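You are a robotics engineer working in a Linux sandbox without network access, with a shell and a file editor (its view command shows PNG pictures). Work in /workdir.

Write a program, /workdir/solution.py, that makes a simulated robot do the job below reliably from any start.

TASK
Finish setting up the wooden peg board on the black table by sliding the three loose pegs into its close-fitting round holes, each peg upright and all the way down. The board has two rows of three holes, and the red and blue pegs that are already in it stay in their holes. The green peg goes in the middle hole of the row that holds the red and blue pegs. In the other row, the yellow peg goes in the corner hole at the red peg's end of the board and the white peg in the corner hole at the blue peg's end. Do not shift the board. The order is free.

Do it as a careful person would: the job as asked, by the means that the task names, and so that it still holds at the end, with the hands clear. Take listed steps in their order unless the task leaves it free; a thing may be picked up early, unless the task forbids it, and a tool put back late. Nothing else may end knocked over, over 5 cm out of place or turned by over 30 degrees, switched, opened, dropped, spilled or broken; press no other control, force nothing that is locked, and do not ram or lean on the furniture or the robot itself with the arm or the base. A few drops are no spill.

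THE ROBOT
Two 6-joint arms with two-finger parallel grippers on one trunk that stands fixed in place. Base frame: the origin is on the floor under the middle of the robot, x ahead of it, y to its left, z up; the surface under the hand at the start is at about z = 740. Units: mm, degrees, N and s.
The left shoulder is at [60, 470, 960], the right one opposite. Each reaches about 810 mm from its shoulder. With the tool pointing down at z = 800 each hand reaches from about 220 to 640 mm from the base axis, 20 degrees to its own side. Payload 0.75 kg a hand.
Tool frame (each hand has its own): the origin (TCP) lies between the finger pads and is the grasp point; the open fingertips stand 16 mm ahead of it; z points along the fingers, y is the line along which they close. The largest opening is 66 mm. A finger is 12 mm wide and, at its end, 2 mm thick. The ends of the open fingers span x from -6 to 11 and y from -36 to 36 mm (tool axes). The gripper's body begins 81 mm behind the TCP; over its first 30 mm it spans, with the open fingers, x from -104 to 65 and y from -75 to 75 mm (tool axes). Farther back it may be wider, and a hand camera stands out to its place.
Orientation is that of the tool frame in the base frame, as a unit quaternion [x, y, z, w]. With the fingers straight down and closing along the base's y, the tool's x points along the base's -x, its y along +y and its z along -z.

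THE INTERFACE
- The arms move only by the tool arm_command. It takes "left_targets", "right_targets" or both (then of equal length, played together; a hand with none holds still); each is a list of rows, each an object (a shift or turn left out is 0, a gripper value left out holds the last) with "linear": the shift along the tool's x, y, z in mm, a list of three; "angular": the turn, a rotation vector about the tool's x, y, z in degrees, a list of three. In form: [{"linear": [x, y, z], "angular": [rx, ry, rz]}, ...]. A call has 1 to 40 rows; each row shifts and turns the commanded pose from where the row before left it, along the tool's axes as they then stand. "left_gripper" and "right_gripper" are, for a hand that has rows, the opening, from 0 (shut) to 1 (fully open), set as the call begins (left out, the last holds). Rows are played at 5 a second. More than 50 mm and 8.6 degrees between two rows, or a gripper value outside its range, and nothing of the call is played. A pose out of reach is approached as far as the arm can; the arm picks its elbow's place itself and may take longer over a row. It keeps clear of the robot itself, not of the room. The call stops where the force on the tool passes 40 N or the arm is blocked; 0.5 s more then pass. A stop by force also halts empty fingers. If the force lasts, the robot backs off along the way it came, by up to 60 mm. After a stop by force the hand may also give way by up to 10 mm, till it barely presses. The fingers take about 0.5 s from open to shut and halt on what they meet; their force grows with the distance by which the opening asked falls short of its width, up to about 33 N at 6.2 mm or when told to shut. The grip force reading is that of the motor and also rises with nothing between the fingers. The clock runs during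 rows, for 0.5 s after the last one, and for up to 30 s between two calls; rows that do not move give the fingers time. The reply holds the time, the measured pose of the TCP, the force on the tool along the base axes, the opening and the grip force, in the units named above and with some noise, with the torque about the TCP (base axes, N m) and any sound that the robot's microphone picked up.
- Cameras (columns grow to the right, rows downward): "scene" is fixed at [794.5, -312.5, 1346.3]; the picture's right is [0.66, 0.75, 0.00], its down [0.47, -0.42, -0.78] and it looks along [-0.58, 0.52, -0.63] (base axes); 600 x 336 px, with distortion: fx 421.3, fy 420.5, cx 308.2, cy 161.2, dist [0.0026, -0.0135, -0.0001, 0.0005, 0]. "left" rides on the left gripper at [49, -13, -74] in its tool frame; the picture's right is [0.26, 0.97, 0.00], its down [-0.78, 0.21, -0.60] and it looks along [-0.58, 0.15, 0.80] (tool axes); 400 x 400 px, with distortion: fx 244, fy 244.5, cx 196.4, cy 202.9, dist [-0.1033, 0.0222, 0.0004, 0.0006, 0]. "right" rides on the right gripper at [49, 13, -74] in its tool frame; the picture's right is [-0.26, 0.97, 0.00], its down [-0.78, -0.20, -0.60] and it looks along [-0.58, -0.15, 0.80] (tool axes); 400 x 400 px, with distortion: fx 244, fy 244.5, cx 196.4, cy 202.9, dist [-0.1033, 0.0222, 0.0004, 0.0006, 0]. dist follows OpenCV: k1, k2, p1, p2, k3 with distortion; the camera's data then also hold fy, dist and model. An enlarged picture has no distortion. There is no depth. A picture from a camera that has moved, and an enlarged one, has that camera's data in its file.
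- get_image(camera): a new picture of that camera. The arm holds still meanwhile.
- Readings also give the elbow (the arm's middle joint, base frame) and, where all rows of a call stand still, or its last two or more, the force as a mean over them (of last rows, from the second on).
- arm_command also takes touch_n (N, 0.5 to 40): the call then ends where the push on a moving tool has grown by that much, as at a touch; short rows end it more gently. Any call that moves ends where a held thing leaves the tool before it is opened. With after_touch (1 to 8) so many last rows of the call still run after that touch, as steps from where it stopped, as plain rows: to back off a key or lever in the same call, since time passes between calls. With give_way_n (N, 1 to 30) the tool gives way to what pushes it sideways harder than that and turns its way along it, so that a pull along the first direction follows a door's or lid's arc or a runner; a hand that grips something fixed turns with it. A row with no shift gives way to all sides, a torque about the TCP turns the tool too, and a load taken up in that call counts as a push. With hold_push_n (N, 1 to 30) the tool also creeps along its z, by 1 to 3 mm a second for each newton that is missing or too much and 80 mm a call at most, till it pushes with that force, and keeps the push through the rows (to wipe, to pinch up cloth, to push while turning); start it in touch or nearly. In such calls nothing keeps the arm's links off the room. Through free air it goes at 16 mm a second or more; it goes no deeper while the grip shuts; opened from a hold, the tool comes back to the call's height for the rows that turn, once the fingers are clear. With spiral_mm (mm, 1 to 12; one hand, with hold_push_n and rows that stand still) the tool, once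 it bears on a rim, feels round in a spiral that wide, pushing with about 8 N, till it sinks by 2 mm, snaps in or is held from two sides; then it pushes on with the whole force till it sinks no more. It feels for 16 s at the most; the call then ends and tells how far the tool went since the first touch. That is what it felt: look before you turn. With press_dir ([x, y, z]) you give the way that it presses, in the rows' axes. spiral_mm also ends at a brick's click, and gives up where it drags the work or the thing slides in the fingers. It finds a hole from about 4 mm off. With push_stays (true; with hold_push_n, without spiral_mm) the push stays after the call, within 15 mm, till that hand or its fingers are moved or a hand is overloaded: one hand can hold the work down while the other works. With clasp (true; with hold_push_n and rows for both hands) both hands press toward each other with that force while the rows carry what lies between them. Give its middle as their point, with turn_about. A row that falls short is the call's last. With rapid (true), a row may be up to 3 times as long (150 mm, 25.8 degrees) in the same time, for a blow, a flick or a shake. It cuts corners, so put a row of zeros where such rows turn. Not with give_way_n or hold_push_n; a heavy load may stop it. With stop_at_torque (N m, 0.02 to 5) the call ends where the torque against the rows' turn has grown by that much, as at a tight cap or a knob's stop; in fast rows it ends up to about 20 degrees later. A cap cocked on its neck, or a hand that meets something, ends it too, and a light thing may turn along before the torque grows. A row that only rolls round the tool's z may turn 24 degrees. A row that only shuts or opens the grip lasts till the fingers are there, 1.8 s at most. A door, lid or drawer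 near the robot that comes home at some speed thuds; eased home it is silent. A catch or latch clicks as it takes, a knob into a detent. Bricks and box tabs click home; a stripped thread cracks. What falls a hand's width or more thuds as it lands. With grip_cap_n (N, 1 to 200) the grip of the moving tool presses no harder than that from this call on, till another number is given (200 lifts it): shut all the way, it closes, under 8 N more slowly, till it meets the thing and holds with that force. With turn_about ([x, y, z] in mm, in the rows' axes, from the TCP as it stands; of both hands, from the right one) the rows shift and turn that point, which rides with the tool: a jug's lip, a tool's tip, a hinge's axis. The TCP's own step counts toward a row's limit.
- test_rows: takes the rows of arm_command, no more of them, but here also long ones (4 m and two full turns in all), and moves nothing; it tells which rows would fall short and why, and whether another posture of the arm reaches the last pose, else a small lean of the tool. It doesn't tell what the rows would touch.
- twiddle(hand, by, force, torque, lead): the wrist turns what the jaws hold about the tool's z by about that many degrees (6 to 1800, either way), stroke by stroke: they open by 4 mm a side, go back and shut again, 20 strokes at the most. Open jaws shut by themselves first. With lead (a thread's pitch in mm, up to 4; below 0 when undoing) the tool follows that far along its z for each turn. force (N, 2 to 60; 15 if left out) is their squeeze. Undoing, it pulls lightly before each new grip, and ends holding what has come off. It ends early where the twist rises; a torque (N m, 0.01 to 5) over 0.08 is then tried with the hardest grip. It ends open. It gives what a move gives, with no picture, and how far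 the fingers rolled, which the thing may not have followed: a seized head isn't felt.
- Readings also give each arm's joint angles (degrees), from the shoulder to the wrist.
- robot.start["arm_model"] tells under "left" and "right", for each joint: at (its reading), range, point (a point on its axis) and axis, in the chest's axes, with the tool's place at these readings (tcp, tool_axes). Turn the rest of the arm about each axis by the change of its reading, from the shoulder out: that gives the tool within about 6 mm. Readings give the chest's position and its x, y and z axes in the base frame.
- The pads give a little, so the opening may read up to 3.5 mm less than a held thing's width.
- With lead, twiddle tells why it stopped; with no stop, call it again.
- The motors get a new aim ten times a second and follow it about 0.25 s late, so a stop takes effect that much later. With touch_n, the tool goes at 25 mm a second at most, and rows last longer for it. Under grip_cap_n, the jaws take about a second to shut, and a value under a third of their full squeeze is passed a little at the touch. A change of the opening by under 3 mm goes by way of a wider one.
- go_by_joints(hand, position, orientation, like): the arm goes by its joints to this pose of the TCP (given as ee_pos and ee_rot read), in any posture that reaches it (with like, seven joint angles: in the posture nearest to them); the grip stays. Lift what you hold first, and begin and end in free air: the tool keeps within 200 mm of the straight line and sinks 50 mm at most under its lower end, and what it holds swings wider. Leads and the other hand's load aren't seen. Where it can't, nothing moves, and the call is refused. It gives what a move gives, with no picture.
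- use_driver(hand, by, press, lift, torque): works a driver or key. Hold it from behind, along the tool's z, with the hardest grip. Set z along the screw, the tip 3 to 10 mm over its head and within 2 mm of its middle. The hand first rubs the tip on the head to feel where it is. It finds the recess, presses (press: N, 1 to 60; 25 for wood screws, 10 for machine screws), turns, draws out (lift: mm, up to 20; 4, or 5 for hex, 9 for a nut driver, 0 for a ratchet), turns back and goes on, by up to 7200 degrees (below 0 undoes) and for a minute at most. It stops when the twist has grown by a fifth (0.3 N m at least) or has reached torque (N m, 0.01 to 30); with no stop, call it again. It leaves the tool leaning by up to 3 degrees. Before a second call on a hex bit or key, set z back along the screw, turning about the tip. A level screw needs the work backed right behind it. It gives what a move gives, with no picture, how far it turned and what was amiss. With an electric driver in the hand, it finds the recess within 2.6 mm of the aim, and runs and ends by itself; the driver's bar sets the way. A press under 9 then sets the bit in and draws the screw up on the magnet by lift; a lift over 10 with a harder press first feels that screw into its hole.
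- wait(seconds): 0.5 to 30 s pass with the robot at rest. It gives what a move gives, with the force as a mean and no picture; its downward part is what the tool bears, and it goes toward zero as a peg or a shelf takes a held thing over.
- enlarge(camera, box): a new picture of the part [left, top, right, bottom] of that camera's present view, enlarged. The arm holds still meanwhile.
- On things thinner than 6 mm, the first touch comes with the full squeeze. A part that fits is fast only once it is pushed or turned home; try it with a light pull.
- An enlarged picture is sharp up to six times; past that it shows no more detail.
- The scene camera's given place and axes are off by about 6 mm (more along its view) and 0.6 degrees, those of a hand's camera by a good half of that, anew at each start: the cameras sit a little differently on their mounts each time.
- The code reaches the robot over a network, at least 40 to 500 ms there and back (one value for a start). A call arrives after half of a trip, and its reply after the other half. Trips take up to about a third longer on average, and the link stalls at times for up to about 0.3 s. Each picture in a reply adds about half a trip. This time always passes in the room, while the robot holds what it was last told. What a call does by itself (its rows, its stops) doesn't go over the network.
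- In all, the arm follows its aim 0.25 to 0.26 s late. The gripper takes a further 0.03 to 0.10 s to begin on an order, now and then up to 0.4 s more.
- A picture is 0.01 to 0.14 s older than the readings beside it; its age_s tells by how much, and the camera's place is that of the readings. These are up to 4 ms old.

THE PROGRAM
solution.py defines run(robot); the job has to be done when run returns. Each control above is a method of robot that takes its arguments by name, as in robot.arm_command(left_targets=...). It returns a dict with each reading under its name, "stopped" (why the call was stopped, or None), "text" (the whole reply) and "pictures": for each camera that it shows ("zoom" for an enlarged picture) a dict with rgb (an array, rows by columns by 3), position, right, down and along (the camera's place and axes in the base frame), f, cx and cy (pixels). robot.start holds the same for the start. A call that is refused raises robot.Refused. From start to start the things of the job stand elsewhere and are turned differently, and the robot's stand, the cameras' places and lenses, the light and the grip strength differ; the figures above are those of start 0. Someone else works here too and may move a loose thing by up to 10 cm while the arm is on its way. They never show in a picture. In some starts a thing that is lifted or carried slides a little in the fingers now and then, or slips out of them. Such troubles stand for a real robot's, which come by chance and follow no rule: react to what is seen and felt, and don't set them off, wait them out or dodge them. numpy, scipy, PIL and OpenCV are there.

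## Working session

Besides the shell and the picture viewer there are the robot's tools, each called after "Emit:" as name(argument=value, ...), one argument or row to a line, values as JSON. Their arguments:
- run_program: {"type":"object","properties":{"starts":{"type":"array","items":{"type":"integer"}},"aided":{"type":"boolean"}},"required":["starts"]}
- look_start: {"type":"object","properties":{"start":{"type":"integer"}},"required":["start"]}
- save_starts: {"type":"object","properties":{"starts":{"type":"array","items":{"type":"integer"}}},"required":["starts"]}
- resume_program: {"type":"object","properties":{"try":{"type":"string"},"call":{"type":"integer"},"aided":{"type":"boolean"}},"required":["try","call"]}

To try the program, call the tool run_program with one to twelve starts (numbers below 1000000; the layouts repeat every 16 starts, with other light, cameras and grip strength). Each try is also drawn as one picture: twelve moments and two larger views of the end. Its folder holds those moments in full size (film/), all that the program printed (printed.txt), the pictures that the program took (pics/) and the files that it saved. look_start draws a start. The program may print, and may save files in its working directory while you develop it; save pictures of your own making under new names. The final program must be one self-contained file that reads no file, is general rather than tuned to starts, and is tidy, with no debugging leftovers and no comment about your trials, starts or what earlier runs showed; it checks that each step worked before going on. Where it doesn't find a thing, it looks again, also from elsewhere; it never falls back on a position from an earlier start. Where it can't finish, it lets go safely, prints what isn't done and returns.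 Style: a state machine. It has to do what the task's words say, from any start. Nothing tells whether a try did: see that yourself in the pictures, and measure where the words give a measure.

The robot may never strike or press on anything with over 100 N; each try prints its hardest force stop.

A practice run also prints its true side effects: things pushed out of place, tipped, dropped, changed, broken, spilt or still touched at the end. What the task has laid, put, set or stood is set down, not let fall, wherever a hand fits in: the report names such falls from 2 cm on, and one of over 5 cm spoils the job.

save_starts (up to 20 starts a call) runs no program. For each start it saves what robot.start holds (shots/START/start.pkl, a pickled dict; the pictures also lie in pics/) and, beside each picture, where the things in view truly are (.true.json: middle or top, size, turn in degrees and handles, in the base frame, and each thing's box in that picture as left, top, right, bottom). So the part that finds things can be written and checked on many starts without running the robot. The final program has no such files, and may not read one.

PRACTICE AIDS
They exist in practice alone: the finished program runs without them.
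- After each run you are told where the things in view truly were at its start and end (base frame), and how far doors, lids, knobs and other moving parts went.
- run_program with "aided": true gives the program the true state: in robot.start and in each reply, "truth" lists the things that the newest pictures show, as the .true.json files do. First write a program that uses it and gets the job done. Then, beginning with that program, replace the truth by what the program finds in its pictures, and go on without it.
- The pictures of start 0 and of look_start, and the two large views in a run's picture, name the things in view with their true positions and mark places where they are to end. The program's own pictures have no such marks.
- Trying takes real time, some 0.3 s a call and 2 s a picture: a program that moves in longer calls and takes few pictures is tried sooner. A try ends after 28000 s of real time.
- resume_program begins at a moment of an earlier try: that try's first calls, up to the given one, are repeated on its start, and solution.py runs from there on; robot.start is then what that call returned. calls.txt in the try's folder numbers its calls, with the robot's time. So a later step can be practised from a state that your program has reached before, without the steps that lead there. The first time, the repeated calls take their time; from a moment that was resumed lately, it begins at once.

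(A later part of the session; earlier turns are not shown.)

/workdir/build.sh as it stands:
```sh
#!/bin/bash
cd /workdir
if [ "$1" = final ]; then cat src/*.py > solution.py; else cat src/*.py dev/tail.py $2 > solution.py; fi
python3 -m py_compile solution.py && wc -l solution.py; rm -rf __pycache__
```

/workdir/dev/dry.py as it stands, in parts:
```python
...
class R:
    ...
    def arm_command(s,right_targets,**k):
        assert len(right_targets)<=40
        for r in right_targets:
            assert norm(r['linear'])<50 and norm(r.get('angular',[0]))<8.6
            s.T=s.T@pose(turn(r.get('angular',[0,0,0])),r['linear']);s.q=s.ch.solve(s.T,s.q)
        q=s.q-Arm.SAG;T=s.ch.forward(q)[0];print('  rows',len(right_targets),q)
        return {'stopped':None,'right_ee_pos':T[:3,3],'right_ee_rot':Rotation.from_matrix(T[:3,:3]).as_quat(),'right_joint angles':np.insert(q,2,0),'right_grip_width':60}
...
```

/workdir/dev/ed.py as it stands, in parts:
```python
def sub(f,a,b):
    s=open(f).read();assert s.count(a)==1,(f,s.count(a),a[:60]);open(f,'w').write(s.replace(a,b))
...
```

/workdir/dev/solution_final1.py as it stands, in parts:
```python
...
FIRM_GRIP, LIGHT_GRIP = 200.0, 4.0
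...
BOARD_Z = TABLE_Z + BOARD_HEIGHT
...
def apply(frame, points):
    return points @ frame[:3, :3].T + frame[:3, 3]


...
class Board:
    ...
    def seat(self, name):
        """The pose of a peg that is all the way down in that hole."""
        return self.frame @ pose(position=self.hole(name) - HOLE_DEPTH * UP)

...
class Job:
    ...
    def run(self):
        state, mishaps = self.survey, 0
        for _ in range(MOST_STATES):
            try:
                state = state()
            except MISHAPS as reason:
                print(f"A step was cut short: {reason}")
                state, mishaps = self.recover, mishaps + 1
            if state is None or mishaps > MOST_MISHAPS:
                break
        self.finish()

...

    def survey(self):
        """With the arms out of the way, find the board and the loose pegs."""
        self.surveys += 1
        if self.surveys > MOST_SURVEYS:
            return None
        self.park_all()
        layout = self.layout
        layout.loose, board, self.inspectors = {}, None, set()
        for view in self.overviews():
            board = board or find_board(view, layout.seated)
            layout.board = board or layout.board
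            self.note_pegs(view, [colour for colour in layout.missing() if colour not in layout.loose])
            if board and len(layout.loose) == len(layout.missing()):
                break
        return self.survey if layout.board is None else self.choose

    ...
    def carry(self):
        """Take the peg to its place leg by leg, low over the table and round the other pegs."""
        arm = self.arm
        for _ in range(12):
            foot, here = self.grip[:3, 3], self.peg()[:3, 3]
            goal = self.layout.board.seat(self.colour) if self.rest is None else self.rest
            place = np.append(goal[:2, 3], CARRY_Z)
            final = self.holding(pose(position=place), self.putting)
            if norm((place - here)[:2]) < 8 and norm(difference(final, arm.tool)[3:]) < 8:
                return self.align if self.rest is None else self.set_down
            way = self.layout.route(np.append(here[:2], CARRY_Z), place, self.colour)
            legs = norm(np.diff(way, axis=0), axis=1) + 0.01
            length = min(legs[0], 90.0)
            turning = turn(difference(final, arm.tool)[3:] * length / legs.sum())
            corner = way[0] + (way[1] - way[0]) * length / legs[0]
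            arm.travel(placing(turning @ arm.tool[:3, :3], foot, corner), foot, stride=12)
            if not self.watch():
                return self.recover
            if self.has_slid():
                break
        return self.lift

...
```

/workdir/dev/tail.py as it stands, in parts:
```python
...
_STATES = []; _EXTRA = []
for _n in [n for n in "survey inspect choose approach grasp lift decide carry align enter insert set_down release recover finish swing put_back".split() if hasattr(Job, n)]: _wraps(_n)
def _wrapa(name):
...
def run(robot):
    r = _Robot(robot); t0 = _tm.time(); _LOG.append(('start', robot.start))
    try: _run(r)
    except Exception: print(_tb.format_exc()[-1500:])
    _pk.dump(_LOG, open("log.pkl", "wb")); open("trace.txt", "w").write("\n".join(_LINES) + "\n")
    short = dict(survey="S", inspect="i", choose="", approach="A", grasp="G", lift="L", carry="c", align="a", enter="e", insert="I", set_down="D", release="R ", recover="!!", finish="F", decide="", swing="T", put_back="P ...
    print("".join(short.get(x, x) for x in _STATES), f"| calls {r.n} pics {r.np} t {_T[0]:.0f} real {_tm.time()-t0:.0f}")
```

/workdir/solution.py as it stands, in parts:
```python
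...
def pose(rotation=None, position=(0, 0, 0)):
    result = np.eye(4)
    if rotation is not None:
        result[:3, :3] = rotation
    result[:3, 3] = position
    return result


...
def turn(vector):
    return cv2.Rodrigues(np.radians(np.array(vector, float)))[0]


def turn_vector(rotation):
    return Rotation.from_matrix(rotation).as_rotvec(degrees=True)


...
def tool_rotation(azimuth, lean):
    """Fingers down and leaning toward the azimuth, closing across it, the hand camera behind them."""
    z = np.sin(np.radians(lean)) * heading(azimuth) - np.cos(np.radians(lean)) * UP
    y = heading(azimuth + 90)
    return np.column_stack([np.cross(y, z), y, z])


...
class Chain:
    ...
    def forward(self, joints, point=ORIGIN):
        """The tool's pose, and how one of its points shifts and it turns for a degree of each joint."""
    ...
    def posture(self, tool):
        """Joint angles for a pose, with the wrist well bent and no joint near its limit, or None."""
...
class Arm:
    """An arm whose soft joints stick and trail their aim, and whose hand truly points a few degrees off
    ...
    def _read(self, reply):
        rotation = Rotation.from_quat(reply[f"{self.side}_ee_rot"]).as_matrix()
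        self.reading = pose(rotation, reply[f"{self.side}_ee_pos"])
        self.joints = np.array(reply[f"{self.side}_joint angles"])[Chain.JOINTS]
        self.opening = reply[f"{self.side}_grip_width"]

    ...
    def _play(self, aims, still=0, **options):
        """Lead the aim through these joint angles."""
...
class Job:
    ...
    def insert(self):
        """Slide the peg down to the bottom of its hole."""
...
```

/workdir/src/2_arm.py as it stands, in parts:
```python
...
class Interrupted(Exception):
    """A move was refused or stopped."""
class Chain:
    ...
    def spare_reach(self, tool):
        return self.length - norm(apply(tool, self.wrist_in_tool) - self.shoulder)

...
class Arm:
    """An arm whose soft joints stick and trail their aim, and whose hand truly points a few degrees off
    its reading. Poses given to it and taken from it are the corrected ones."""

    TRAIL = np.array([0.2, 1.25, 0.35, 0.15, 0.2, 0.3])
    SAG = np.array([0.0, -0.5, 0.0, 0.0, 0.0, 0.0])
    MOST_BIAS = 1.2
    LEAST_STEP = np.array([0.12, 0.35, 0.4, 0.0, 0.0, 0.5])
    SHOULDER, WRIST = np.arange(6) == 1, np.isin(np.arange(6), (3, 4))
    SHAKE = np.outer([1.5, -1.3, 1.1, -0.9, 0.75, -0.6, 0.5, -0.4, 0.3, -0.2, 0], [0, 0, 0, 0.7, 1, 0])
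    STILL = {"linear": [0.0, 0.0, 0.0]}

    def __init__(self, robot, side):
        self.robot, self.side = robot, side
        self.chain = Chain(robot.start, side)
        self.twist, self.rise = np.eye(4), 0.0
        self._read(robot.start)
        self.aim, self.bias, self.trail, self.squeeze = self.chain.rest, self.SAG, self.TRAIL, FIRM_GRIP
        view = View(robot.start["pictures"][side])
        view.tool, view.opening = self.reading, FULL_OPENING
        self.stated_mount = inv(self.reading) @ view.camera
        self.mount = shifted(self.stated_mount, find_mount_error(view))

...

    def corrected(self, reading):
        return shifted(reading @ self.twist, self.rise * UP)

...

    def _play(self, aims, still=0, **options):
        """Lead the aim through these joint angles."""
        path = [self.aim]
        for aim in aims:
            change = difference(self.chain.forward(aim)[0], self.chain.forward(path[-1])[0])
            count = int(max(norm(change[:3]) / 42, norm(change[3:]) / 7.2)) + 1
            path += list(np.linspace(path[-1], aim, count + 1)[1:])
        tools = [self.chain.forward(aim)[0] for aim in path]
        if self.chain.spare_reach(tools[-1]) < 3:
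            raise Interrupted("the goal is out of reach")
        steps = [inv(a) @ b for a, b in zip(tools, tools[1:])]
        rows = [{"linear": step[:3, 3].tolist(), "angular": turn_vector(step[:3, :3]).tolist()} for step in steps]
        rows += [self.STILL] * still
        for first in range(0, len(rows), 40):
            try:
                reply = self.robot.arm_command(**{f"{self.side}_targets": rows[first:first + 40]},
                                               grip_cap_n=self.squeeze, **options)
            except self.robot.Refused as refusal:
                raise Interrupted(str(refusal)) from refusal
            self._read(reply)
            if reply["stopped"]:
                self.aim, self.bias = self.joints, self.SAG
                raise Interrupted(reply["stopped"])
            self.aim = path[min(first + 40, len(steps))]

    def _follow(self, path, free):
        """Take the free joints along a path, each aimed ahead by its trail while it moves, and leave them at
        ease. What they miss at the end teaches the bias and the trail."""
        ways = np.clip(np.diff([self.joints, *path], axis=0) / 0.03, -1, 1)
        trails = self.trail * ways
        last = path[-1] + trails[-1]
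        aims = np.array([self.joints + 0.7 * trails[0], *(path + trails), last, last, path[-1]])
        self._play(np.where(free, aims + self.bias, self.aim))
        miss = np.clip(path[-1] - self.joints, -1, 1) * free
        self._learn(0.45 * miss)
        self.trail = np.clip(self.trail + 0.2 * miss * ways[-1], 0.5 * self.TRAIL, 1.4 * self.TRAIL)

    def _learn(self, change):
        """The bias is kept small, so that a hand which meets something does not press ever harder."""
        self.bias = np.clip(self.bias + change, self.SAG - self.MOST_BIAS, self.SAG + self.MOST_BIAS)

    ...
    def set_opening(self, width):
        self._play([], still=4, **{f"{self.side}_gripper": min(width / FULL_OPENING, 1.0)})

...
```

Emit:
run_program(
  starts=[300000],
)

```text
start 300000: the program ran to its end; ended at 196 s after 33 calls; force stops 0; side effects: none; picture: runs/032_start300000/film.png
truly, at the start (base frame, mm): wooden peg middle [518.0, -67.0, 770.0], turned -159.0 degrees; back middle hole top [448.0, 50.0, 746.0], turned -90.0 degrees; wooden peg middle [444.0, 180.0, 770.0], turned -90.0 degrees; front left hole top [400.0, 98.0, 746.0], turned -90.0 degrees; wooden peg middle [416.0, -88.0, 770.0], turned 5.0 degrees; front right hole top [400.0, 2.0, 746.0], turned -90.0 degrees; wooden peg middle [448.0, 98.0, 776.0], turned -90.0 degrees; peg board middle [424.0, 50.0, 753.0], turned -90.0 degrees; wooden peg middle [448.0, 2.0, 776.0], turned -90.0 degrees; tumbler middle [595.0, 130.0, 786.0], turned -90.0 degrees; foam ball middle [614.0, -788.0, 770.0], turned -53.0 degrees; foam ball middle [620.0, -877.0, 783.0], turned -57.0 degrees; foam ball middle [658.0, -592.0, 773.0], turned -75.0 degrees; lid middle [730.0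, 130.0, 900.0], turned -60.0 degrees; fourth target rod middle [697.0, -727.0, 772.0], turned to 0.0 degrees (shut 0.0, open 8.0)
truly, at the end (base frame, mm): wooden peg middle [518.0, -67.0, 770.0], turned -159.0 degrees; back middle hole top [448.0, 50.0, 746.0], turned -90.0 degrees; wooden peg middle [444.0, 180.0, 770.0], turned -90.0 degrees; front left hole top [400.0, 98.0, 746.0], turned -90.0 degrees; wooden peg middle [416.0, -88.0, 770.0], turned 5.0 degrees; front right hole top [400.0, 2.0, 746.0], turned -90.0 degrees; wooden peg middle [448.0, 98.0, 776.0], turned -90.0 degrees; peg board middle [424.0, 50.0, 753.0], turned -90.0 degrees; wooden peg middle [448.0, 2.0, 776.0], turned -90.0 degrees; foam ball middle [626.0, -401.0, 772.0], turned -87.0 degrees; tumbler middle [595.0, 130.0, 786.0], turned -90.0 degrees; foam ball middle [658.0, -592.0, 773.0], turned -75.0 degrees; lid middle [730.0, 130.0, 900.0], turned -60.0 degrees; second target rod middle [702.0, -396.0, 774.0], turned to 0.0 degrees (shut 0.0, open 8.0)
truly, parts that move: fourth target rod turns from 0 (shut) to 8 (open) degrees: 0 at the start, 0 to 0 on the way, 0 at the end; second target rod turns from 0 (shut) to 8 (open) degrees: 0 at the start, 0 to 0 on the way, 0 at the end
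start [ 342.2 -699.1 1037.8] [1.26 1.6  0.  ] model-reading [ 0.27  0.3   0.14  0.06 -0.01 -0.06]
start aim-joints [-0.02 -0.31  0.02  0.06 -0.01  0.07] pose [-0.84  0.63  2.3  -0.09 -0.33 -0.16] model-reading [-0.54  0.28  0.44  0.06 -0.06 -0.07]
far aim-joints [-0.06 -1.5  -0.52  1.19  0.17 -0.31] pose [-0.5   5.   18.4   2.13 -0.3   0.09] model-reading [-0.16  0.27  0.33 -0.   -0.08  0.12]
far aim-joints [-0.06 -1.6  -0.22  1.29 -0.03 -0.21] pose [-0.6   4.3  17.7   2.2  -0.12 -0.14] model-reading [ 0.34 -0.14  0.23 -0.01 -0.   -0.  ]
after 12 shakes aim-joints [ 0.04 -1.2  -0.72  1.19  0.37  0.19] pose [-0.7   5.2  16.4   2.01  0.06 -0.4 ] model-reading [0.54 0.   0.33 0.05 0.   0.01]
after 12 shakes aim-joints [ 0.04 -1.3  -0.62  0.89 -0.13  0.29] pose [ 0.3   5.8  16.4   2.17 -0.5  -0.45] model-reading [-0.01  0.04 -0.49 -0.04 -0.05 -0.01]
after 12 shakes aim-joints [ 0.04 -1.3  -1.32  0.49  0.47  0.29] pose [ 1.8   6.   20.    2.07 -0.82 -0.33] model-reading [-0.25 -0.04 -0.53  0.01  0.    0.02]
t: 158.7
left_ee_pos: [321.3, 150.5, 1026.8]
left_ee_rot: [0.0, 1.0, 0.004, -0.002]
left_ft_force: [0.5, -0.4, -0.4]
left_ft_torque: [-0.04, -0.02, 0.0]
left_grip_width: 66.0
left_grasp_force: 0.1
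left_joint angles: [50.8, 10.9, 0.0, 82.3, -0.1, 87.4, 50.7]
left_elbow: [131.9, 381.6, 1243.5]
right_ee_pos: [397.7, -4.4, 882.9]
right_ee_rot: [-0.46, 0.881, 0.052, 0.1]
right_ft_force: [-8.7, -12.4, -5.0]
right_ft_torque: [0.27, -0.32, 0.05]
right_grip_width: 65.8
right_grasp_force: 0.1
right_joint angles: [54.0, 40.2, 0.0, 63.8, 0.2, 63.0, -1.3]
right_elbow: [200.7, -275.9, 1150.2]
chest position
gbj [ 0.04 -1.2  -0.72  0.09 -0.03  0.19] [ 2.3   4.4  17.1   1.7  -1.16 -0.14]
after gbj aim-joints [ 0.14 -1.5  -0.32 -0.11 -0.23  0.29] pose [ 2.    3.6  17.6   1.65 -1.31 -0.16] model-reading [ 0.45 -0.29  0.37  0.02 -0.07 -0.04]
after gbj aim-joints [ 0.04 -1.7  -0.32 -0.21  0.07  0.19] pose [ 2.1   2.4  18.9   1.45 -1.17 -0.16] model-reading [-0.07 -0.11 -0.1  -0.04  0.11 -0.07]
park aim-joints [ 0.24 -0.53 -0.08 -0.19 -0.24 -0.02] pose [ 0.5   0.5   2.7  -0.11 -0.8   0.34] model-reading [-0.35 -0.05 -0.22  0.01  0.07  0.04]
```

```bash
cd /workdir; cat > dev/x_exp.py <<'EOF'

def run(robot):
    np.set_printoptions(suppress=True, linewidth=220, precision=2)
    arm = Arm(robot, "right")
    ch = arm.chain
    def go(rows):
        for k in range(0, len(rows), 40):
            rep = robot.arm_command(right_targets=rows[k:k + 40])
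        arm._read(rep)
    def rest():
        rows = []
        for a in [8, 7, 6, 5, 4, 3, 2, 1]:
            for s in (1, 0, -1, -1, 0, 1):
                pass
            for v in ([a, a, a], [-a, -a, -a], [-a, -a, -a], [a, a, a]):
                rows.append({"linear": [float(2 * x) for x in v]})
        go(rows + [Arm.STILL] * 3)
        return arm.reading
    a = rest()
    for name, row, n in (("lin .04", {"linear": [0.04, 0, 0]}, 400), ("lin -.06", {"linear": [-0.06, 0, 0]}, 400), ("ang z .04", {"linear": [0, 0, 0], "angular": [0, 0, 0.04]}, 200),
                         ("ang z -.06", {"linear": [0, 0, 0], "angular": [0, 0, -0.06]}, 200), ("ang x .04", {"linear": [0, 0, 0], "angular": [0.04, 0, 0]}, 200),
                         ("ang x -.06", {"linear": [0, 0, 0], "angular": [-0.06, 0, 0]}, 200)):
        go([row] * n)
        b = rest()
        d = inv(a) @ b
        print(name, "x", n, "->", d[:3, 3], turn_vector(d[:3, :3]))
        a = b
    for name, lin, ang in (("loop y", [10, 0, 0], [0, 5, 0]), ("loop xy", [0, 0, 0], [5, 5, 0]), ("loop xz", [0, 0, 0], [5, 0, 5]), ("loop yz", [0, 0, 0], [0, 5, 5])):
        s = pose(turn(ang), lin); t = inv(s)
        go([{"linear": m[:3, 3].tolist(), "angular": turn_vector(m[:3, :3]).tolist()} for m in (s, t)] * 20)
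        b = rest()
        d = inv(a) @ b
        print(name, "->", d[:3, 3], turn_vector(d[:3, :3]))
        a = b
EOF
cat src/*.py dev/x_exp.py > solution.py
```

```text
(no output)
```

Emit:
run_program(
  starts=[0],
)

```text
start 0: the program ran to its end; ended at 473 s after 55 calls; force stops 0; side effects: none; picture: runs/033_start0/film.png
truly, at the start (base frame, mm): wooden peg middle [518.0, -67.0, 770.0], turned -159.0 degrees; back middle hole top [448.0, 50.0, 746.0], turned -90.0 degrees; wooden peg middle [444.0, 180.0, 770.0], turned -90.0 degrees; front left hole top [400.0, 98.0, 746.0], turned -90.0 degrees; wooden peg middle [416.0, -88.0, 770.0], turned 5.0 degrees; front right hole top [400.0, 2.0, 746.0], turned -90.0 degrees; wooden peg middle [448.0, 2.0, 776.0], turned -90.0 degrees; peg board middle [424.0, 50.0, 753.0], turned -90.0 degrees; wooden peg middle [448.0, 98.0, 776.0], turned -90.0 degrees; tumbler middle [595.0, 130.0, 786.0], turned -90.0 degrees
truly, at the end (base frame, mm): wooden peg middle [518.0, -67.0, 770.0], turned -159.0 degrees; back middle hole top [448.0, 50.0, 746.0], turned -90.0 degrees; wooden peg middle [444.0, 180.0, 770.0], turned -90.0 degrees; front left hole top [400.0, 98.0, 746.0], turned -90.0 degrees; wooden peg middle [416.0, -88.0, 770.0], turned 5.0 degrees; front right hole top [400.0, 2.0, 746.0], turned -90.0 degrees; wooden peg middle [448.0, 2.0, 776.0], turned -90.0 degrees; peg board middle [424.0, 50.0, 753.0], turned -90.0 degrees; wooden peg middle [448.0, 98.0, 776.0], turned -90.0 degrees; tumbler middle [595.0, 130.0, 786.0], turned -90.0 degrees; lid middle [730.0, 130.0, 900.0], turned -60.0 degrees
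lin .04 x 400 -> [-1.96  0.15 -3.72] [-0.34 -0.34  0.  ]
lin -.06 x 400 -> [-38.4   -0.8   -0.05] [-0.    0.11 -0.  ]
ang z .04 x 200 -> [-0.81  0.32  2.39] [0.32 0.15 7.8 ]
ang z -.06 x 200 -> [-0.2  -0.55  2.31] [  0.06   0.15 -11.58]
ang x .04 x 200 -> [-0.78  1.73  5.67] [ 8.37  0.39 -0.31]
ang x -.06 x 200 -> [-0.58 -1.57 -1.28] [-11.83   0.15  -0.  ]
loop y -> [ 0.16  0.63 -0.27] [-0.22 -0.24 -0.01]
loop xy -> [-0.5   0.18  3.81] [ 0.45  0.36 -0.1 ]
loop xz -> [-0.36 -0.46 -4.03] [-0.46 -0.13  0.11]
loop yz -> [0.1  0.24 3.42] [0.22 0.23 0.12]
```

```bash
cd /workdir; cat > dev/x_exp.py <<'EOF'

def run(robot):
    import pickle
    np.set_printoptions(suppress=True, linewidth=220, precision=2)
    dither = np.outer([2.5, -2.3, 2.1, -1.9, 1.7, -1.5, 1.3, -1.1, 0.9, -0.7, 0.5, -0.35, 0.2, -0.1, 0], np.ones(6))
    out = []
    for side in ("left", "right"):
        arm = Arm(robot, side); ch = arm.chain; s = np.sign(ch.shoulder[1])
        def anchor():
            t = ch.forward(arm.aim)[0]
            rep = robot.go_by_joints(hand=side, position=t[:3, 3].tolist(), orientation=Rotation.from_matrix(t[:3, :3]).as_quat().tolist(), like=np.insert(arm.aim, 2, 0.0).tolist())
            arm._read(rep); return rep["t"]
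        t = anchor()
        line = [side[0], "t%.1f" % t, str(arm.aim - arm.joints)]
        for az, lean, p in ((0, 0, [330, 451, 1000]), (-45, 15, [400, 130, 900]), (-55, 15, [420, -20, 900]), (0, 0, [330, 451, 1000])):
            q = ch.posture(pose(tool_rotation(az * s, lean), np.array(p) * [1, s, 1]))
            arm._play(np.linspace(arm.aim, q, 30))
            arm._play(np.repeat(arm.aim + dither, 2, axis=0), still=2)
            out.append((side, arm.aim.copy(), arm.joints.copy()))
            line.append(" ".join("%.1f" % x for x in arm.aim - arm.joints) + " |")
        print(*line)
    pickle.dump(out, open("sag.pkl", "wb"))
EOF
cat src/*.py dev/x_exp.py > solution.py
```

```text
(no output)
```

Emit:
run_program(
  starts=[300000,300007,1,2,3,4],
)

```text
start 300000: the program ran to its end; ended at 136 s after 26 calls; force stops 0; side effects: none; picture: runs/034_start300000/film.png
truly, at the start (base frame, mm): wooden peg middle [518.0, -67.0, 770.0], turned -159.0 degrees; back middle hole top [448.0, 50.0, 746.0], turned -90.0 degrees; wooden peg middle [444.0, 180.0, 770.0], turned -90.0 degrees; front left hole top [400.0, 98.0, 746.0], turned -90.0 degrees; wooden peg middle [416.0, -88.0, 770.0], turned 5.0 degrees; front right hole top [400.0, 2.0, 746.0], turned -90.0 degrees; wooden peg middle [448.0, 98.0, 776.0], turned -90.0 degrees; peg board middle [424.0, 50.0, 753.0], turned -90.0 degrees; wooden peg middle [448.0, 2.0, 776.0], turned -90.0 degrees; tumbler middle [595.0, 130.0, 786.0], turned -90.0 degrees; foam ball middle [614.0, -788.0, 770.0], turned -53.0 degrees; foam ball middle [620.0, -877.0, 783.0], turned -57.0 degrees; foam ball middle [658.0, -592.0, 773.0], turned -75.0 degrees; lid middle [730.0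, 130.0, 900.0], turned -60.0 degrees; fourth target rod middle [697.0, -727.0, 772.0], turned to 0.0 degrees (shut 0.0, open 8.0)
truly, at the end (base frame, mm): wooden peg middle [518.0, -67.0, 770.0], turned -159.0 degrees; back middle hole top [448.0, 50.0, 746.0], turned -90.0 degrees; wooden peg middle [444.0, 180.0, 770.0], turned -90.0 degrees; front left hole top [400.0, 98.0, 746.0], turned -90.0 degrees; wooden peg middle [416.0, -88.0, 770.0], turned 5.0 degrees; front right hole top [400.0, 2.0, 746.0], turned -90.0 degrees; foam ball middle [626.0, -401.0, 772.0], turned -87.0 degrees; foam ball middle [658.0, -592.0, 773.0], turned -75.0 degrees; spare ball middle [690.0, 493.0, 775.0], turned -90.0 degrees; wooden peg middle [448.0, 98.0, 776.0], turned -90.0 degrees; spare ball middle [684.0, 566.0, 775.0], turned -90.0 degrees; second target rod middle [702.0, -396.0, 774.0], turned to 0.0 degrees (shut 0.0, open 8.0)
truly, parts that move: fourth target rod turns from 0 (shut) to 8 (open) degrees: 0 at the start, 0 to 0 on the way, 0 at the end; second target rod turns from 0 (shut) to 8 (open) degrees: 0 at the start, 0 to 0 on the way, 0 at the end
l t1.7 [-0.01 -0.2  -0.08  0.04 -0.02  0.  ] 0.0 -0.5 -0.2 -0.1 -0.1 -0.2 | 0.0 -1.2 -0.3 -0.0 -0.2 0.1 | -0.1 -1.6 -0.2 -0.1 -0.1 0.1 | -0.1 -0.8 0.1 -0.1 -0.4 -0.0 |
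r t69.8 [-0.02 -0.11 -0.08 -0.04  0.09  0.07] -0.1 -0.8 -0.2 0.0 -0.1 -0.1 | 0.0 -1.4 -0.1 0.0 -0.1 -0.3 | 0.1 -1.7 0.2 -0.1 -0.4 0.1 | -0.1 -0.7 0.0 0.0 -0.3 -0.2 |

start 300007: the program ran to its end; ended at 140 s after 26 calls; force stops 0; side effects: none; picture: runs/034_start300007/film.png
truly, at the start (base frame, mm): wooden peg middle [408.0, -194.0, 770.0], turned -33.0 degrees; back middle hole top [354.0, 40.0, 746.0], turned -90.0 degrees; wooden peg middle [350.0, 170.0, 770.0], turned -90.0 degrees; front left hole top [306.0, 88.0, 746.0], turned -90.0 degrees; wooden peg middle [289.0, -81.0, 770.0], turned 70.0 degrees; front right hole top [306.0, -8.0, 746.0], turned -90.0 degrees; wooden peg middle [354.0, -8.0, 776.0], turned -90.0 degrees; peg board middle [330.0, 40.0, 753.0], turned -90.0 degrees; wooden peg middle [354.0, 88.0, 776.0], turned -90.0 degrees; tumbler middle [595.0, 30.0, 786.0], turned -90.0 degrees; lid middle [730.0, 30.0, 900.0], turned -60.0 degrees; travel mug middle [730.0, 30.0, 816.0], turned -60.0 degrees
truly, at the end (base frame, mm): wooden peg middle [408.0, -194.0, 770.0], turned -33.0 degrees; back middle hole top [354.0, 40.0, 746.0], turned -90.0 degrees; wooden peg middle [350.0, 170.0, 770.0], turned -90.0 degrees; front left hole top [306.0, 88.0, 746.0], turned -90.0 degrees; wooden peg middle [289.0, -81.0, 770.0], turned 70.0 degrees; front right hole top [306.0, -8.0, 746.0], turned -90.0 degrees; foam ball middle [626.0, -501.0, 772.0], turned -87.0 degrees; spare ball middle [684.0, 466.0, 775.0], turned -90.0 degrees; wooden peg middle [354.0, 88.0, 776.0], turned -90.0 degrees; spare ball middle [690.0, 393.0, 775.0], turned -90.0 degrees; second target rod middle [702.0, -496.0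, 774.0], turned to 0.0 degrees (shut 0.0, open 8.0)
truly, parts that move: second target rod turns from 0 (shut) to 8 (open) degrees: 0 at the start, 0 to 0 on the way, 0 at the end
l t1.9 [-0.04 -0.14  0.    0.03 -0.06 -0.03] 0.3 -0.6 -0.5 0.0 -0.0 0.3 | 0.2 -1.3 -0.4 -0.2 -0.1 0.4 | -0.1 -1.5 0.3 -0.1 -0.5 -0.0 | 0.2 -0.7 0.1 0.1 -0.6 0.2 |
r t71.5 [ 0.07 -0.06 -0.17 -0.07  0.12  0.05] 0.3 -0.7 -0.4 0.0 -0.1 0.2 | 0.1 -1.3 -0.1 0.0 -0.2 0.0 | -0.1 -1.4 -0.6 -0.1 0.1 -0.1 | -0.2 -0.9 0.0 0.1 -0.2 -0.3 |

start 1: the program ran to its end; ended at 135 s after 26 calls; force stops 0; side effects: none; picture: runs/034_start1/film.png
truly, at the start (base frame, mm): wooden peg middle [419.0, 27.0, 770.0], turned -164.0 degrees; back middle hole top [354.0, 114.0, 746.0], turned -90.0 degrees; wooden peg middle [350.0, 244.0, 770.0], turned -90.0 degrees; front left hole top [306.0, 162.0, 746.0], turned -90.0 degrees; wooden peg middle [288.0, -39.0, 770.0], turned -47.0 degrees; front right hole top [306.0, 66.0, 746.0], turned -90.0 degrees; wooden peg middle [354.0, 66.0, 776.0], turned -90.0 degrees; wooden peg middle [354.0, 162.0, 776.0], turned -90.0 degrees; spare ball middle [690.0, 443.0, 775.0], turned -90.0 degrees; peg board middle [330.0, 114.0, 753.0], turned -90.0 degrees; spare ball middle [684.0, 516.0, 775.0], turned -90.0 degrees; spare ball middle [753.0, 513.0, 775.0], turned -90.0 degrees; ball tray middle [750.0, 480.0, 757.0], turned -88.0 degrees; tumbler middle [595.0, 80.0, 786.0], turned -90.0 degrees
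truly, at the end (base frame, mm): wooden peg middle [419.0, 27.0, 770.0], turned -164.0 degrees; back middle hole top [354.0, 114.0, 746.0], turned -90.0 degrees; wooden peg middle [350.0, 244.0, 770.0], turned -90.0 degrees; front left hole top [306.0, 162.0, 746.0], turned -90.0 degrees; wooden peg middle [288.0, -39.0, 770.0], turned -47.0 degrees; front right hole top [306.0, 66.0, 746.0], turned -90.0 degrees; wooden peg middle [354.0, 162.0, 776.0], turned -90.0 degrees; foam ball middle [626.0, -451.0, 772.0], turned -87.0 degrees; peg board middle [330.0, 114.0, 753.0], turned -90.0 degrees; spare ball middle [690.0, 443.0, 775.0], turned -90.0 degrees; spare ball middle [684.0, 516.0, 775.0], turned -90.0 degrees; second target rod middle [702.0, -446.0, 774.0], turned to 0.0 degrees (shut 0.0, open 8.0); foam ball middle [658.0, -642.0, 773.0], turned -75.0 degrees; wooden peg middle [354.0, 66.0, 776.0], turned -90.0 degrees
truly, parts that move: second target rod turns from 0 (shut) to 8 (open) degrees: 0 at the start, 0 to 0 on the way, 0 at the end
l t1.7 [-0.01 -0.03 -0.02 -0.01 -0.03  0.  ] -0.1 -0.7 -0.2 -0.0 -0.0 -0.1 | -0.1 -1.4 -0.1 0.1 -0.2 -0.1 | 0.1 -1.7 -0.3 0.1 -0.1 0.1 | 0.0 -0.8 -0.1 -0.0 -0.1 0.3 |
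r t69.1 [-0.08 -0.07 -0.18  0.07  0.22 -0.02] 0.1 -0.7 -0.1 -0.2 0.0 0.4 | -0.1 -1.2 -0.3 -0.2 -0.2 0.2 | 0.1 -1.5 -0.4 -0.1 -0.1 0.3 | -0.2 -0.6 -0.2 0.0 -0.4 0.2 |

start 2: the program ran to its end; ended at 129 s after 26 calls; force stops 0; side effects: none; picture: runs/034_start2/film.png
truly, at the start (base frame, mm): wooden peg middle [467.0, -34.0, 770.0], turned -145.0 degrees; back middle hole top [354.0, 95.0, 746.0], turned -90.0 degrees; wooden peg middle [350.0, 225.0, 770.0], turned -90.0 degrees; front left hole top [306.0, 143.0, 746.0], turned -90.0 degrees; wooden peg middle [294.0, -59.0, 770.0], turned -25.0 degrees; front right hole top [306.0, 47.0, 746.0], turned -90.0 degrees; wooden peg middle [354.0, 143.0, 776.0], turned -90.0 degrees; wooden peg middle [354.0, 47.0, 776.0], turned -90.0 degrees; peg board middle [330.0, 95.0, 753.0], turned -90.0 degrees; tumbler middle [595.0, 80.0, 786.0], turned -90.0 degrees; lid middle [730.0, 80.0, 900.0], turned -60.0 degrees; travel mug middle [730.0, 80.0, 816.0], turned -60.0 degrees
truly, at the end (base frame, mm): wooden peg middle [467.0, -34.0, 770.0], turned -145.0 degrees; back middle hole top [354.0, 95.0, 746.0], turned -90.0 degrees; wooden peg middle [350.0, 225.0, 770.0], turned -90.0 degrees; front left hole top [306.0, 143.0, 746.0], turned -90.0 degrees; wooden peg middle [294.0, -59.0, 770.0], turned -25.0 degrees; front right hole top [306.0, 47.0, 746.0], turned -90.0 degrees; foam ball middle [626.0, -451.0, 772.0], turned -87.0 degrees; wooden peg middle [354.0, 143.0, 776.0], turned -90.0 degrees; spare ball middle [690.0, 443.0, 775.0], turned -90.0 degrees; spare ball middle [684.0, 516.0, 775.0], turned -90.0 degrees; peg board middle [330.0, 95.0, 753.0], turned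 -90.0 degrees; second target rod middle [702.0, -446.0, 774.0], turned to 0.0 degrees (shut 0.0, open 8.0); foam ball middle [658.0, -642.0, 773.0], turned -75.0 degrees
truly, parts that move: second target rod turns from 0 (shut) to 8 (open) degrees: 0 at the start, 0 to 0 on the way, 0 at the end
l t1.7 [ 0.05 -0.06 -0.03  0.02 -0.03  0.04] 0.2 -0.5 -0.4 0.1 -0.0 0.2 | 0.0 -1.5 -0.2 -0.1 -0.3 0.4 | 0.8 -0.8 -0.7 0.1 -0.2 0.2 | -0.6 -1.0 0.3 0.5 -1.0 -0.9 |
r t62.4 [-0.01 -0.31 -0.26 -0.06 -0.02  0.15] -0.2 -0.8 -0.2 0.2 0.1 -0.2 | -0.0 -1.4 -0.2 0.0 -0.1 0.1 | 0.1 -1.5 -0.3 -0.1 -0.3 0.2 | -0.3 -0.6 0.0 0.0 -0.5 -0.2 |

start 3: the program ran to its end; ended at 134 s after 26 calls; force stops 0; side effects: none; picture: runs/034_start3/film.png
truly, at the start (base frame, mm): wooden peg middle [433.0, -97.0, 770.0], turned -120.0 degrees; back middle hole top [304.0, 70.0, 746.0], turned -90.0 degrees; wooden peg middle [300.0, 200.0, 770.0], turned -90.0 degrees; front left hole top [256.0, 118.0, 746.0], turned -90.0 degrees; wooden peg middle [282.0, -147.0, 770.0], turned 36.0 degrees; front right hole top [256.0, 22.0, 746.0], turned -90.0 degrees; wooden peg middle [304.0, 118.0, 776.0], turned -90.0 degrees; wooden peg middle [304.0, 22.0, 776.0], turned -90.0 degrees; peg board middle [280.0, 70.0, 753.0], turned -90.0 degrees; tumbler middle [545.0, 30.0, 786.0], turned -90.0 degrees; lid middle [680.0, 30.0, 900.0], turned -60.0 degrees; travel mug middle [680.0, 30.0, 816.0], turned -60.0 degrees; spare ball middle [640.0, 393.0, 775.0], turned -90.0 degrees; spare ball middle [634.0, 466.0, 775.0], turned -90.0 degrees
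truly, at the end (base frame, mm): wooden peg middle [433.0, -97.0, 770.0], turned -120.0 degrees; back middle hole top [304.0, 70.0, 746.0], turned -90.0 degrees; wooden peg middle [300.0, 200.0, 770.0], turned -90.0 degrees; front left hole top [256.0, 118.0, 746.0], turned -90.0 degrees; wooden peg middle [282.0, -147.0, 770.0], turned 36.0 degrees; front right hole top [256.0, 22.0, 746.0], turned -90.0 degrees; foam ball middle [576.0, -501.0, 772.0], turned -87.0 degrees; spare ball middle [634.0, 466.0, 775.0], turned -90.0 degrees; spare ball middle [640.0, 393.0, 775.0], turned -90.0 degrees; second target rod middle [652.0, -496.0, 774.0], turned to 0.0 degrees (shut 0.0, open 8.0); wooden peg middle [304.0, 118.0, 776.0], turned -90.0 degrees; foam ball middle [608.0, -692.0, 773.0], turned -75.0 degrees; spare ball middle [703.0, 463.0, 775.0], turned -90.0 degrees; ball tray middle [700.0, 430.0, 757.0], turned -88.0 degrees
truly, parts that move: second target rod turns from 0 (shut) to 8 (open) degrees: 0 at the start, 0 to 0 on the way, 0 at the end
l t1.6 [ 0.   -0.18 -0.03 -0.01  0.06  0.  ] 0.1 -0.5 -0.2 -0.1 -0.1 0.3 | 0.0 -1.6 -0.3 0.1 -0.2 -0.3 | -0.0 -1.3 0.5 -0.0 -0.5 0.0 | -0.2 -0.5 -0.1 0.2 -0.3 -0.2 |
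r t68.8 [ 0.02 -0.03 -0.17 -0.01  0.03 -0.03] -0.1 -0.6 -0.2 0.0 -0.0 -0.0 | 0.0 -1.4 -0.0 -0.0 -0.1 0.1 | -0.0 -1.7 0.0 -0.1 -0.5 0.2 | -0.2 -0.9 0.0 -0.2 -0.5 -0.2 |

start 4: the program ran to its end; ended at 135 s after 26 calls; force stops 0; side effects: none; picture: runs/034_start4/film.png
truly, at the start (base frame, mm): wooden peg middle [490.0, -180.0, 770.0], turned -149.0 degrees; back middle hole top [404.0, -84.0, 746.0], turned -90.0 degrees; wooden peg middle [400.0, 46.0, 770.0], turned -90.0 degrees; front left hole top [356.0, -36.0, 746.0], turned -90.0 degrees; wooden peg middle [378.0, -347.0, 770.0], turned -168.0 degrees; front right hole top [356.0, -132.0, 746.0], turned -90.0 degrees; wooden peg middle [404.0, -36.0, 776.0], turned -90.0 degrees; peg board middle [380.0, -84.0, 753.0], turned -90.0 degrees; wooden peg middle [404.0, -132.0, 776.0], turned -90.0 degrees; tumbler middle [645.0, 30.0, 786.0], turned -90.0 degrees; foam ball middle [676.0, -501.0, 772.0], turned -87.0 degrees; second target rod middle [752.0, -496.0, 774.0], turned to 0.0 degrees (shut 0.0, open 8.0); lid middle [780.0, 30.0, 900.0], turned -60.0 degrees
truly, at the end (base frame, mm): wooden peg middle [490.0, -180.0, 770.0], turned -149.0 degrees; back middle hole top [404.0, -84.0, 746.0], turned -90.0 degrees; wooden peg middle [400.0, 46.0, 770.0], turned -90.0 degrees; front left hole top [356.0, -36.0, 746.0], turned -90.0 degrees; wooden peg middle [378.0, -347.0, 770.0], turned -168.0 degrees; front right hole top [356.0, -132.0, 746.0], turned -90.0 degrees; wooden peg middle [404.0, -132.0, 776.0], turned -90.0 degrees; foam ball middle [676.0, -501.0, 772.0], turned -87.0 degrees; peg board middle [380.0, -84.0, 753.0], turned -90.0 degrees
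truly, parts that move: second target rod turns from 0 (shut) to 8 (open) degrees: 0 at the start, 0 to 0 on the way, 0 at the end
l t1.7 [-0.02 -0.29  0.02  0.   -0.13  0.  ] 0.1 -0.6 -0.3 0.2 -0.0 0.3 | -0.1 -1.4 -0.2 0.1 -0.3 -0.1 | 0.1 -1.9 0.0 -0.1 -0.4 0.2 | 0.1 -0.7 -0.0 0.0 -0.0 0.3 |
r t69.3 [ 0.04 -0.18  0.02 -0.1  -0.06  0.01] 0.1 -0.8 -0.4 0.1 -0.0 0.2 | -0.1 -1.2 -0.1 -0.0 -0.3 -0.1 | -0.1 -1.7 -0.1 -0.1 -0.2 0.0 | 0.0 -0.6 -0.1 -0.1 -0.5 -0.2 |
```

```bash
cd /workdir; cat dev/ed.py; cp -r src dev/src_final1; cat > /tmp/e1.py <<'EOF'
exec(open('dev/ed.py').read())
sub(A, '''    SAG = np.array([0.0, -0.5, 0.0, 0.0, 0.0, 0.0])
    MOST_BIAS = 1.2
''', '''    SAG_PER_MM, MOST_BIAS = 0.003, 1.5
''')
sub(A, '''        self.aim, self.bias, self.trail, self.squeeze = self.chain.rest, self.SAG, self.TRAIL, FIRM_GRIP
''', '''        self._aim_here()
        self.trail, self.squeeze = self.TRAIL, FIRM_GRIP
''')
sub(A, '''    def corrected(self, reading):''', '''    def _aim_here(self):
        self.aim, self.bias, self.command = self.joints, np.zeros(6), self.chain.forward(self.joints)[0]

    def _call(self, control, **arguments):
        try:
            reply = control(**arguments)
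        except self.robot.Refused as refusal:
            raise Interrupted(str(refusal)) from refusal
        self._read(reply)
        if reply["stopped"]:
            self._aim_here()
            raise Interrupted(reply["stopped"])

    def anchor(self):
        """Rows only add to the commanded pose, so name that pose outright once."""
        self._call(self.robot.go_by_joints, hand=self.side, position=self.command[:3, 3].tolist(),
                   orientation=Rotation.from_matrix(self.command[:3, :3]).as_quat().tolist(),
                   like=np.insert(self.aim, 2, 0.0).tolist())

    def corrected(self, reading):''')
s=open(A).read()
i=s.index('        if self.chain.spare_reach(tools[-1]) < 3:'); j=s.index('    def _follow(')
s=s[:i]+'''        if self.chain.spare_reach(tools[-1]) < min(3, self.chain.spare_reach(tools[0]) - 0.1):
            raise Interrupted("the goal is out of reach")
        for first in range(1, len(path), 40):
            command, rows = self.command, []
            for tool in tools[first:first + 40]:
                step = inv(command) @ tool
                shift = step[:3, 3].round(1)  # as the robot does; the next row makes up for it
                rows.append({"linear": shift.tolist(), "angular": turn_vector(step[:3, :3]).tolist()})
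                command = pose(tool[:3, :3], apply(command, shift))
            self._call(self.robot.arm_command, **{f"{self.side}_targets": rows}, grip_cap_n=self.squeeze, **options)
            self.aim, self.command = path[first + len(rows) - 1], command

    def _sag(self, joints):
        """How far the shoulder gives way under the arm's weight."""
        wrist = apply(self.chain.forward(joints)[0], self.chain.wrist_in_tool)
        return self.SAG_PER_MM * norm((wrist - self.chain.shoulder)[:2]) * self.SHOULDER

'''+s[j:]
open(A,'w').write(s)
sub(A, "def _play(self, aims, still=0, **options):", "def _play(self, aims, **options):")
sub(A, "self._play([], still=4, **{", "self._play([self.aim] * 4, **{")
sub(A, '''    STILL = {"linear": [0.0, 0.0, 0.0]}
''', '')
sub(A, '''        aims = np.array([self.joints + 0.7 * trails[0], *(path + trails), last, last, path[-1]])
        self._play(np.where(free, aims + self.bias, self.aim))
''', '''        aims = [self.joints + 0.7 * trails[0], *(path + trails), last, last, path[-1]]
        self._play(np.where(free, [aim - self._sag(aim) + self.bias for aim in aims], self.aim))
''')
sub(A, "np.clip(self.bias + change, self.SAG - self.MOST_BIAS, self.SAG + self.MOST_BIAS)", "np.clip(self.bias + change, -self.MOST_BIAS, self.MOST_BIAS)")
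sub(J, "state, mishaps = self.survey, 0", "state, mishaps = self.begin, 0")
sub(J, '''    def survey(self):''', '''    def begin(self):
        for arm in self.arms:
            arm.anchor()
        return self.survey

    def survey(self):''')
sub(J, '''            goal = self.layout.board.seat(self.colour) if self.rest is None else self.rest
''', '''            if here[2] < BOARD_Z + 6:
                break
            goal = self.layout.board.seat(self.colour) if self.rest is None else self.rest
''')
EOF
python3 /tmp/e1.py; sed -n '/^class Arm/,/def _modelled/p' src/2_arm.py; ./build.sh dev
```

```text
def sub(f,a,b):
    s=open(f).read();assert s.count(a)==1,(f,s.count(a),a[:60]);open(f,'w').write(s.replace(a,b))
def between(f,a,b,new):
    s=open(f).read();i=s.index(a);j=s.index(b,i) if b else len(s);open(f,'w').write(s[:i]+new+s[j:])
H,V,A,L,J=['/workdir/src/'+n for n in ('0_head.py','1_vision.py','2_arm.py','3_layout.py','4_job.py')]
class Arm:
    """An arm whose soft joints stick and trail their aim, and whose hand truly points a few degrees off
    its reading. Poses given to it and taken from it are the corrected ones."""

    TRAIL = np.array([0.2, 1.25, 0.35, 0.15, 0.2, 0.3])
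    SAG_PER_MM, MOST_BIAS = 0.003, 1.5
    LEAST_STEP = np.array([0.12, 0.35, 0.4, 0.0, 0.0, 0.5])
    SHOULDER, WRIST = np.arange(6) == 1, np.isin(np.arange(6), (3, 4))
    SHAKE = np.outer([1.5, -1.3, 1.1, -0.9, 0.75, -0.6, 0.5, -0.4, 0.3, -0.2, 0], [0, 0, 0, 0.7, 1, 0])

    def __init__(self, robot, side):
        self.robot, self.side = robot, side
        self.chain = Chain(robot.start, side)
        self.twist, self.rise = np.eye(4), 0.0
        self._read(robot.start)
        self._aim_here()
        self.trail, self.squeeze = self.TRAIL, FIRM_GRIP
        view = View(robot.start["pictures"][side])
        view.tool, view.opening = self.reading, FULL_OPENING
        self.stated_mount = inv(self.reading) @ view.camera
        self.mount = shifted(self.stated_mount, find_mount_error(view))

    def _read(self, reply):
        rotation = Rotation.from_quat(reply[f"{self.side}_ee_rot"]).as_matrix()
        self.reading = pose(rotation, reply[f"{self.side}_ee_pos"])
        self.joints = np.array(reply[f"{self.side}_joint angles"])[Chain.JOINTS]
        self.opening = reply[f"{self.side}_grip_width"]

    def _aim_here(self):
        self.aim, self.bias, self.command = self.joints, np.zeros(6), self.chain.forward(self.joints)[0]

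    def _call(self, control, **arguments):
        try:
            reply = control(**arguments)
        except self.robot.Refused as refusal:
            raise Interrupted(str(refusal)) from refusal
        self._read(reply)
        if reply["stopped"]:
            self._aim_here()
            raise Interrupted(reply["stopped"])

    def anchor(self):
        """Rows only add to the commanded pose, so name that pose outright once."""
        self._call(self.robot.go_by_joints, hand=self.side, position=self.command[:3, 3].tolist(),
                   orientation=Rotation.from_matrix(self.command[:3, :3]).as_quat().tolist(),
                   like=np.insert(self.aim, 2, 0.0).tolist())

    def corrected(self, reading):
        return shifted(reading @ self.twist, self.rise * UP)

    def as_read(self, tool):
        return shifted(tool, -self.rise * UP) @ inv(self.twist)

    @property
    def tool(self):
        return self.corrected(self.reading)

    def look(self):
        view = View(self.robot.get_image(camera=self.side)["pictures"][self.side])
        view.tool, view.opening = self.corrected(view.camera @ inv(self.stated_mount)), self.opening
        view.camera = view.tool @ self.mount
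        return view

    def level(self, view, frame, z):
        """Learn the hand's error from a frame in the view that truly is upright and at height z.
        Corrects the view, and returns the corrected frame."""
        reading, seen = self.as_read(view.tool), inv(view.tool) @ frame
        rotation = turn_onto(frame[:3, 2], UP) @ view.tool[:3, :3]
        self.twist = pose(squared_up((reading[:3, :3].T @ rotation).T))
        self.rise += z - (self.corrected(reading) @ seen)[2, 3]
        view.tool = self.corrected(reading)
        view.camera = view.tool @ self.mount
        frame = view.tool @ seen
        return pose(turn(bearing(frame[:3, 0]) * UP), frame[:3, 3])

    def _play(self, aims, **options):
        """Lead the aim through these joint angles."""
        path = [self.aim]
        for aim in aims:
            change = difference(self.chain.forward(aim)[0], self.chain.forward(path[-1])[0])
            count = int(max(norm(change[:3]) / 42, norm(change[3:]) / 7.2)) + 1
            path += list(np.linspace(path[-1], aim, count + 1)[1:])
        tools = [self.chain.forward(aim)[0] for aim in path]
        if self.chain.spare_reach(tools[-1]) < min(3, self.chain.spare_reach(tools[0]) - 0.1):
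            raise Interrupted("the goal is out of reach")
        for first in range(1, len(path), 40):
            command, rows = self.command, []
            for tool in tools[first:first + 40]:
                step = inv(command) @ tool
                shift = step[:3, 3].round(1)  # as the robot does; the next row makes up for it
                rows.append({"linear": shift.tolist(), "angular": turn_vector(step[:3, :3]).tolist()})
                command = pose(tool[:3, :3], apply(command, shift))
            self._call(self.robot.arm_command, **{f"{self.side}_targets": rows}, grip_cap_n=self.squeeze, **options)
            self.aim, self.command = path[first + len(rows) - 1], command

    def _sag(self, joints):
        """How far the shoulder gives way under the arm's weight."""
        wrist = apply(self.chain.forward(joints)[0], self.chain.wrist_in_tool)
        return self.SAG_PER_MM * norm((wrist - self.chain.shoulder)[:2]) * self.SHOULDER

    def _follow(self, path, free):
        """Take the free joints along a path, each aimed ahead by its trail while it moves, and leave them at
        ease. What they miss at the end teaches the bias and the trail."""
        ways = np.clip(np.diff([self.joints, *path], axis=0) / 0.03, -1, 1)
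        trails = self.trail * ways
        last = path[-1] + trails[-1]
        aims = [self.joints + 0.7 * trails[0], *(path + trails), last, last, path[-1]]
        self._play(np.where(free, [aim - self._sag(aim) + self.bias for aim in aims], self.aim))
        miss = np.clip(path[-1] - self.joints, -1, 1) * free
        self._learn(0.45 * miss)
        self.trail = np.clip(self.trail + 0.2 * miss * ways[-1], 0.5 * self.TRAIL, 1.4 * self.TRAIL)

    def _learn(self, change):
        """The bias is kept small, so that a hand which meets something does not press ever harder."""
        self.bias = np.clip(self.bias + change, -self.MOST_BIAS, self.MOST_BIAS)

    def _modelled(self, goal):
1526 solution.py
```

```bash
cd /workdir; grep -h "STOPPED" runs/*/trace.txt | sed 's/^\[[0-9]*\] STOPPED [0-9]* //; s/[0-9.]\+/N/g' | sort | uniq -c | sort -rn | head; sed -i 's/for _n in \[n for n in "survey/for _n in [n for n in "begin survey/; s/short = dict(survey="S"/short = dict(begin="", survey="S"/' dev/tail.py; ./build.sh dev; cat dev/q19.py | head -40
```

```text
      1 stopped in row N (right hand): the force on the tool passed its limit at N N (the readings are from after the stop); the commanded pose is now the measured one
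1526 solution.py
import glob,re,numpy as np,sys
np.set_printoptions(suppress=True,precision=2,linewidth=200)
def vec(s): return np.array([float(x) for x in s.split()])
rows=[]
for d in sorted(sum([glob.glob(f'runs/{r}_start*') for r in sys.argv[1:]],[])):
    L=open(d+'/trace.txt').read().splitlines()
    for i,l in enumerate(L):
        m=re.match(r'\[\d+\] (enter|insert|release) (\w+) (\w+) tcp \[([^\]]*)\]',l)
        if m and i+1<len(L) and 'foot-mouth' in L[i+1]:
            st,col,side,tcp=m.groups();tcp=vec(tcp)
            fm=vec(re.search(r'foot-mouth \[([^\]]*)\]',L[i+1]).group(1))
            u=tcp[:2]-[60,470 if side=='left' else -470];r=np.linalg.norm(u);u/=r;t=np.array([-u[1],u[0]])
            nxt=None;arc=None;err=None
            for k in L[i+2:]:
                mm=re.search(r'slide want \[([^\]]*)\] err \[([^\]]*)\]',k)
                if mm and arc is None: w=vec(mm.group(1));arc=w[:2]/w[2];err=vec(mm.group(2))
                mm=re.match(r'\[\d+\] (\w+) ',k)
                if mm: nxt=mm.group(1);break
            rows.append((d[5:],st,col,side,r,np.array([fm[:2]@u,fm[:2]@t,fm[2]]),nxt,arc,err))
for side in ('left','right'):
  for col in ('green','white','yellow'):
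    for st in ('insert','release'):
        a=np.array([r[5] for r in rows if r[1]==st and r[3]==side and r[2]==col])
        if len(a): print(side,col,st,len(a),a.mean(0),a.std(0))
E=[r for r in rows if r[1]=='enter']
print(len(E),sum(r[6]!='insert' for r in E))
for r in E:
    cross=r[5][:2]-r[7]*(r[5][2]-0.8)
    if r[6]!='insert': print(r[0],r[2],r[3],int(r[4]),r[5],'cross',cross,'err',r[8][:2]-r[7]*r[8][2],r[8][2],r[6])
ok=np.array([np.r_[r[5][:2]-r[7]*(r[5][2]-0.8),r[8][:2]-r[7]*r[8][2],r[8][2]] for r in E if r[6]=='insert']);print(ok.mean(0),ok.std(0))
```

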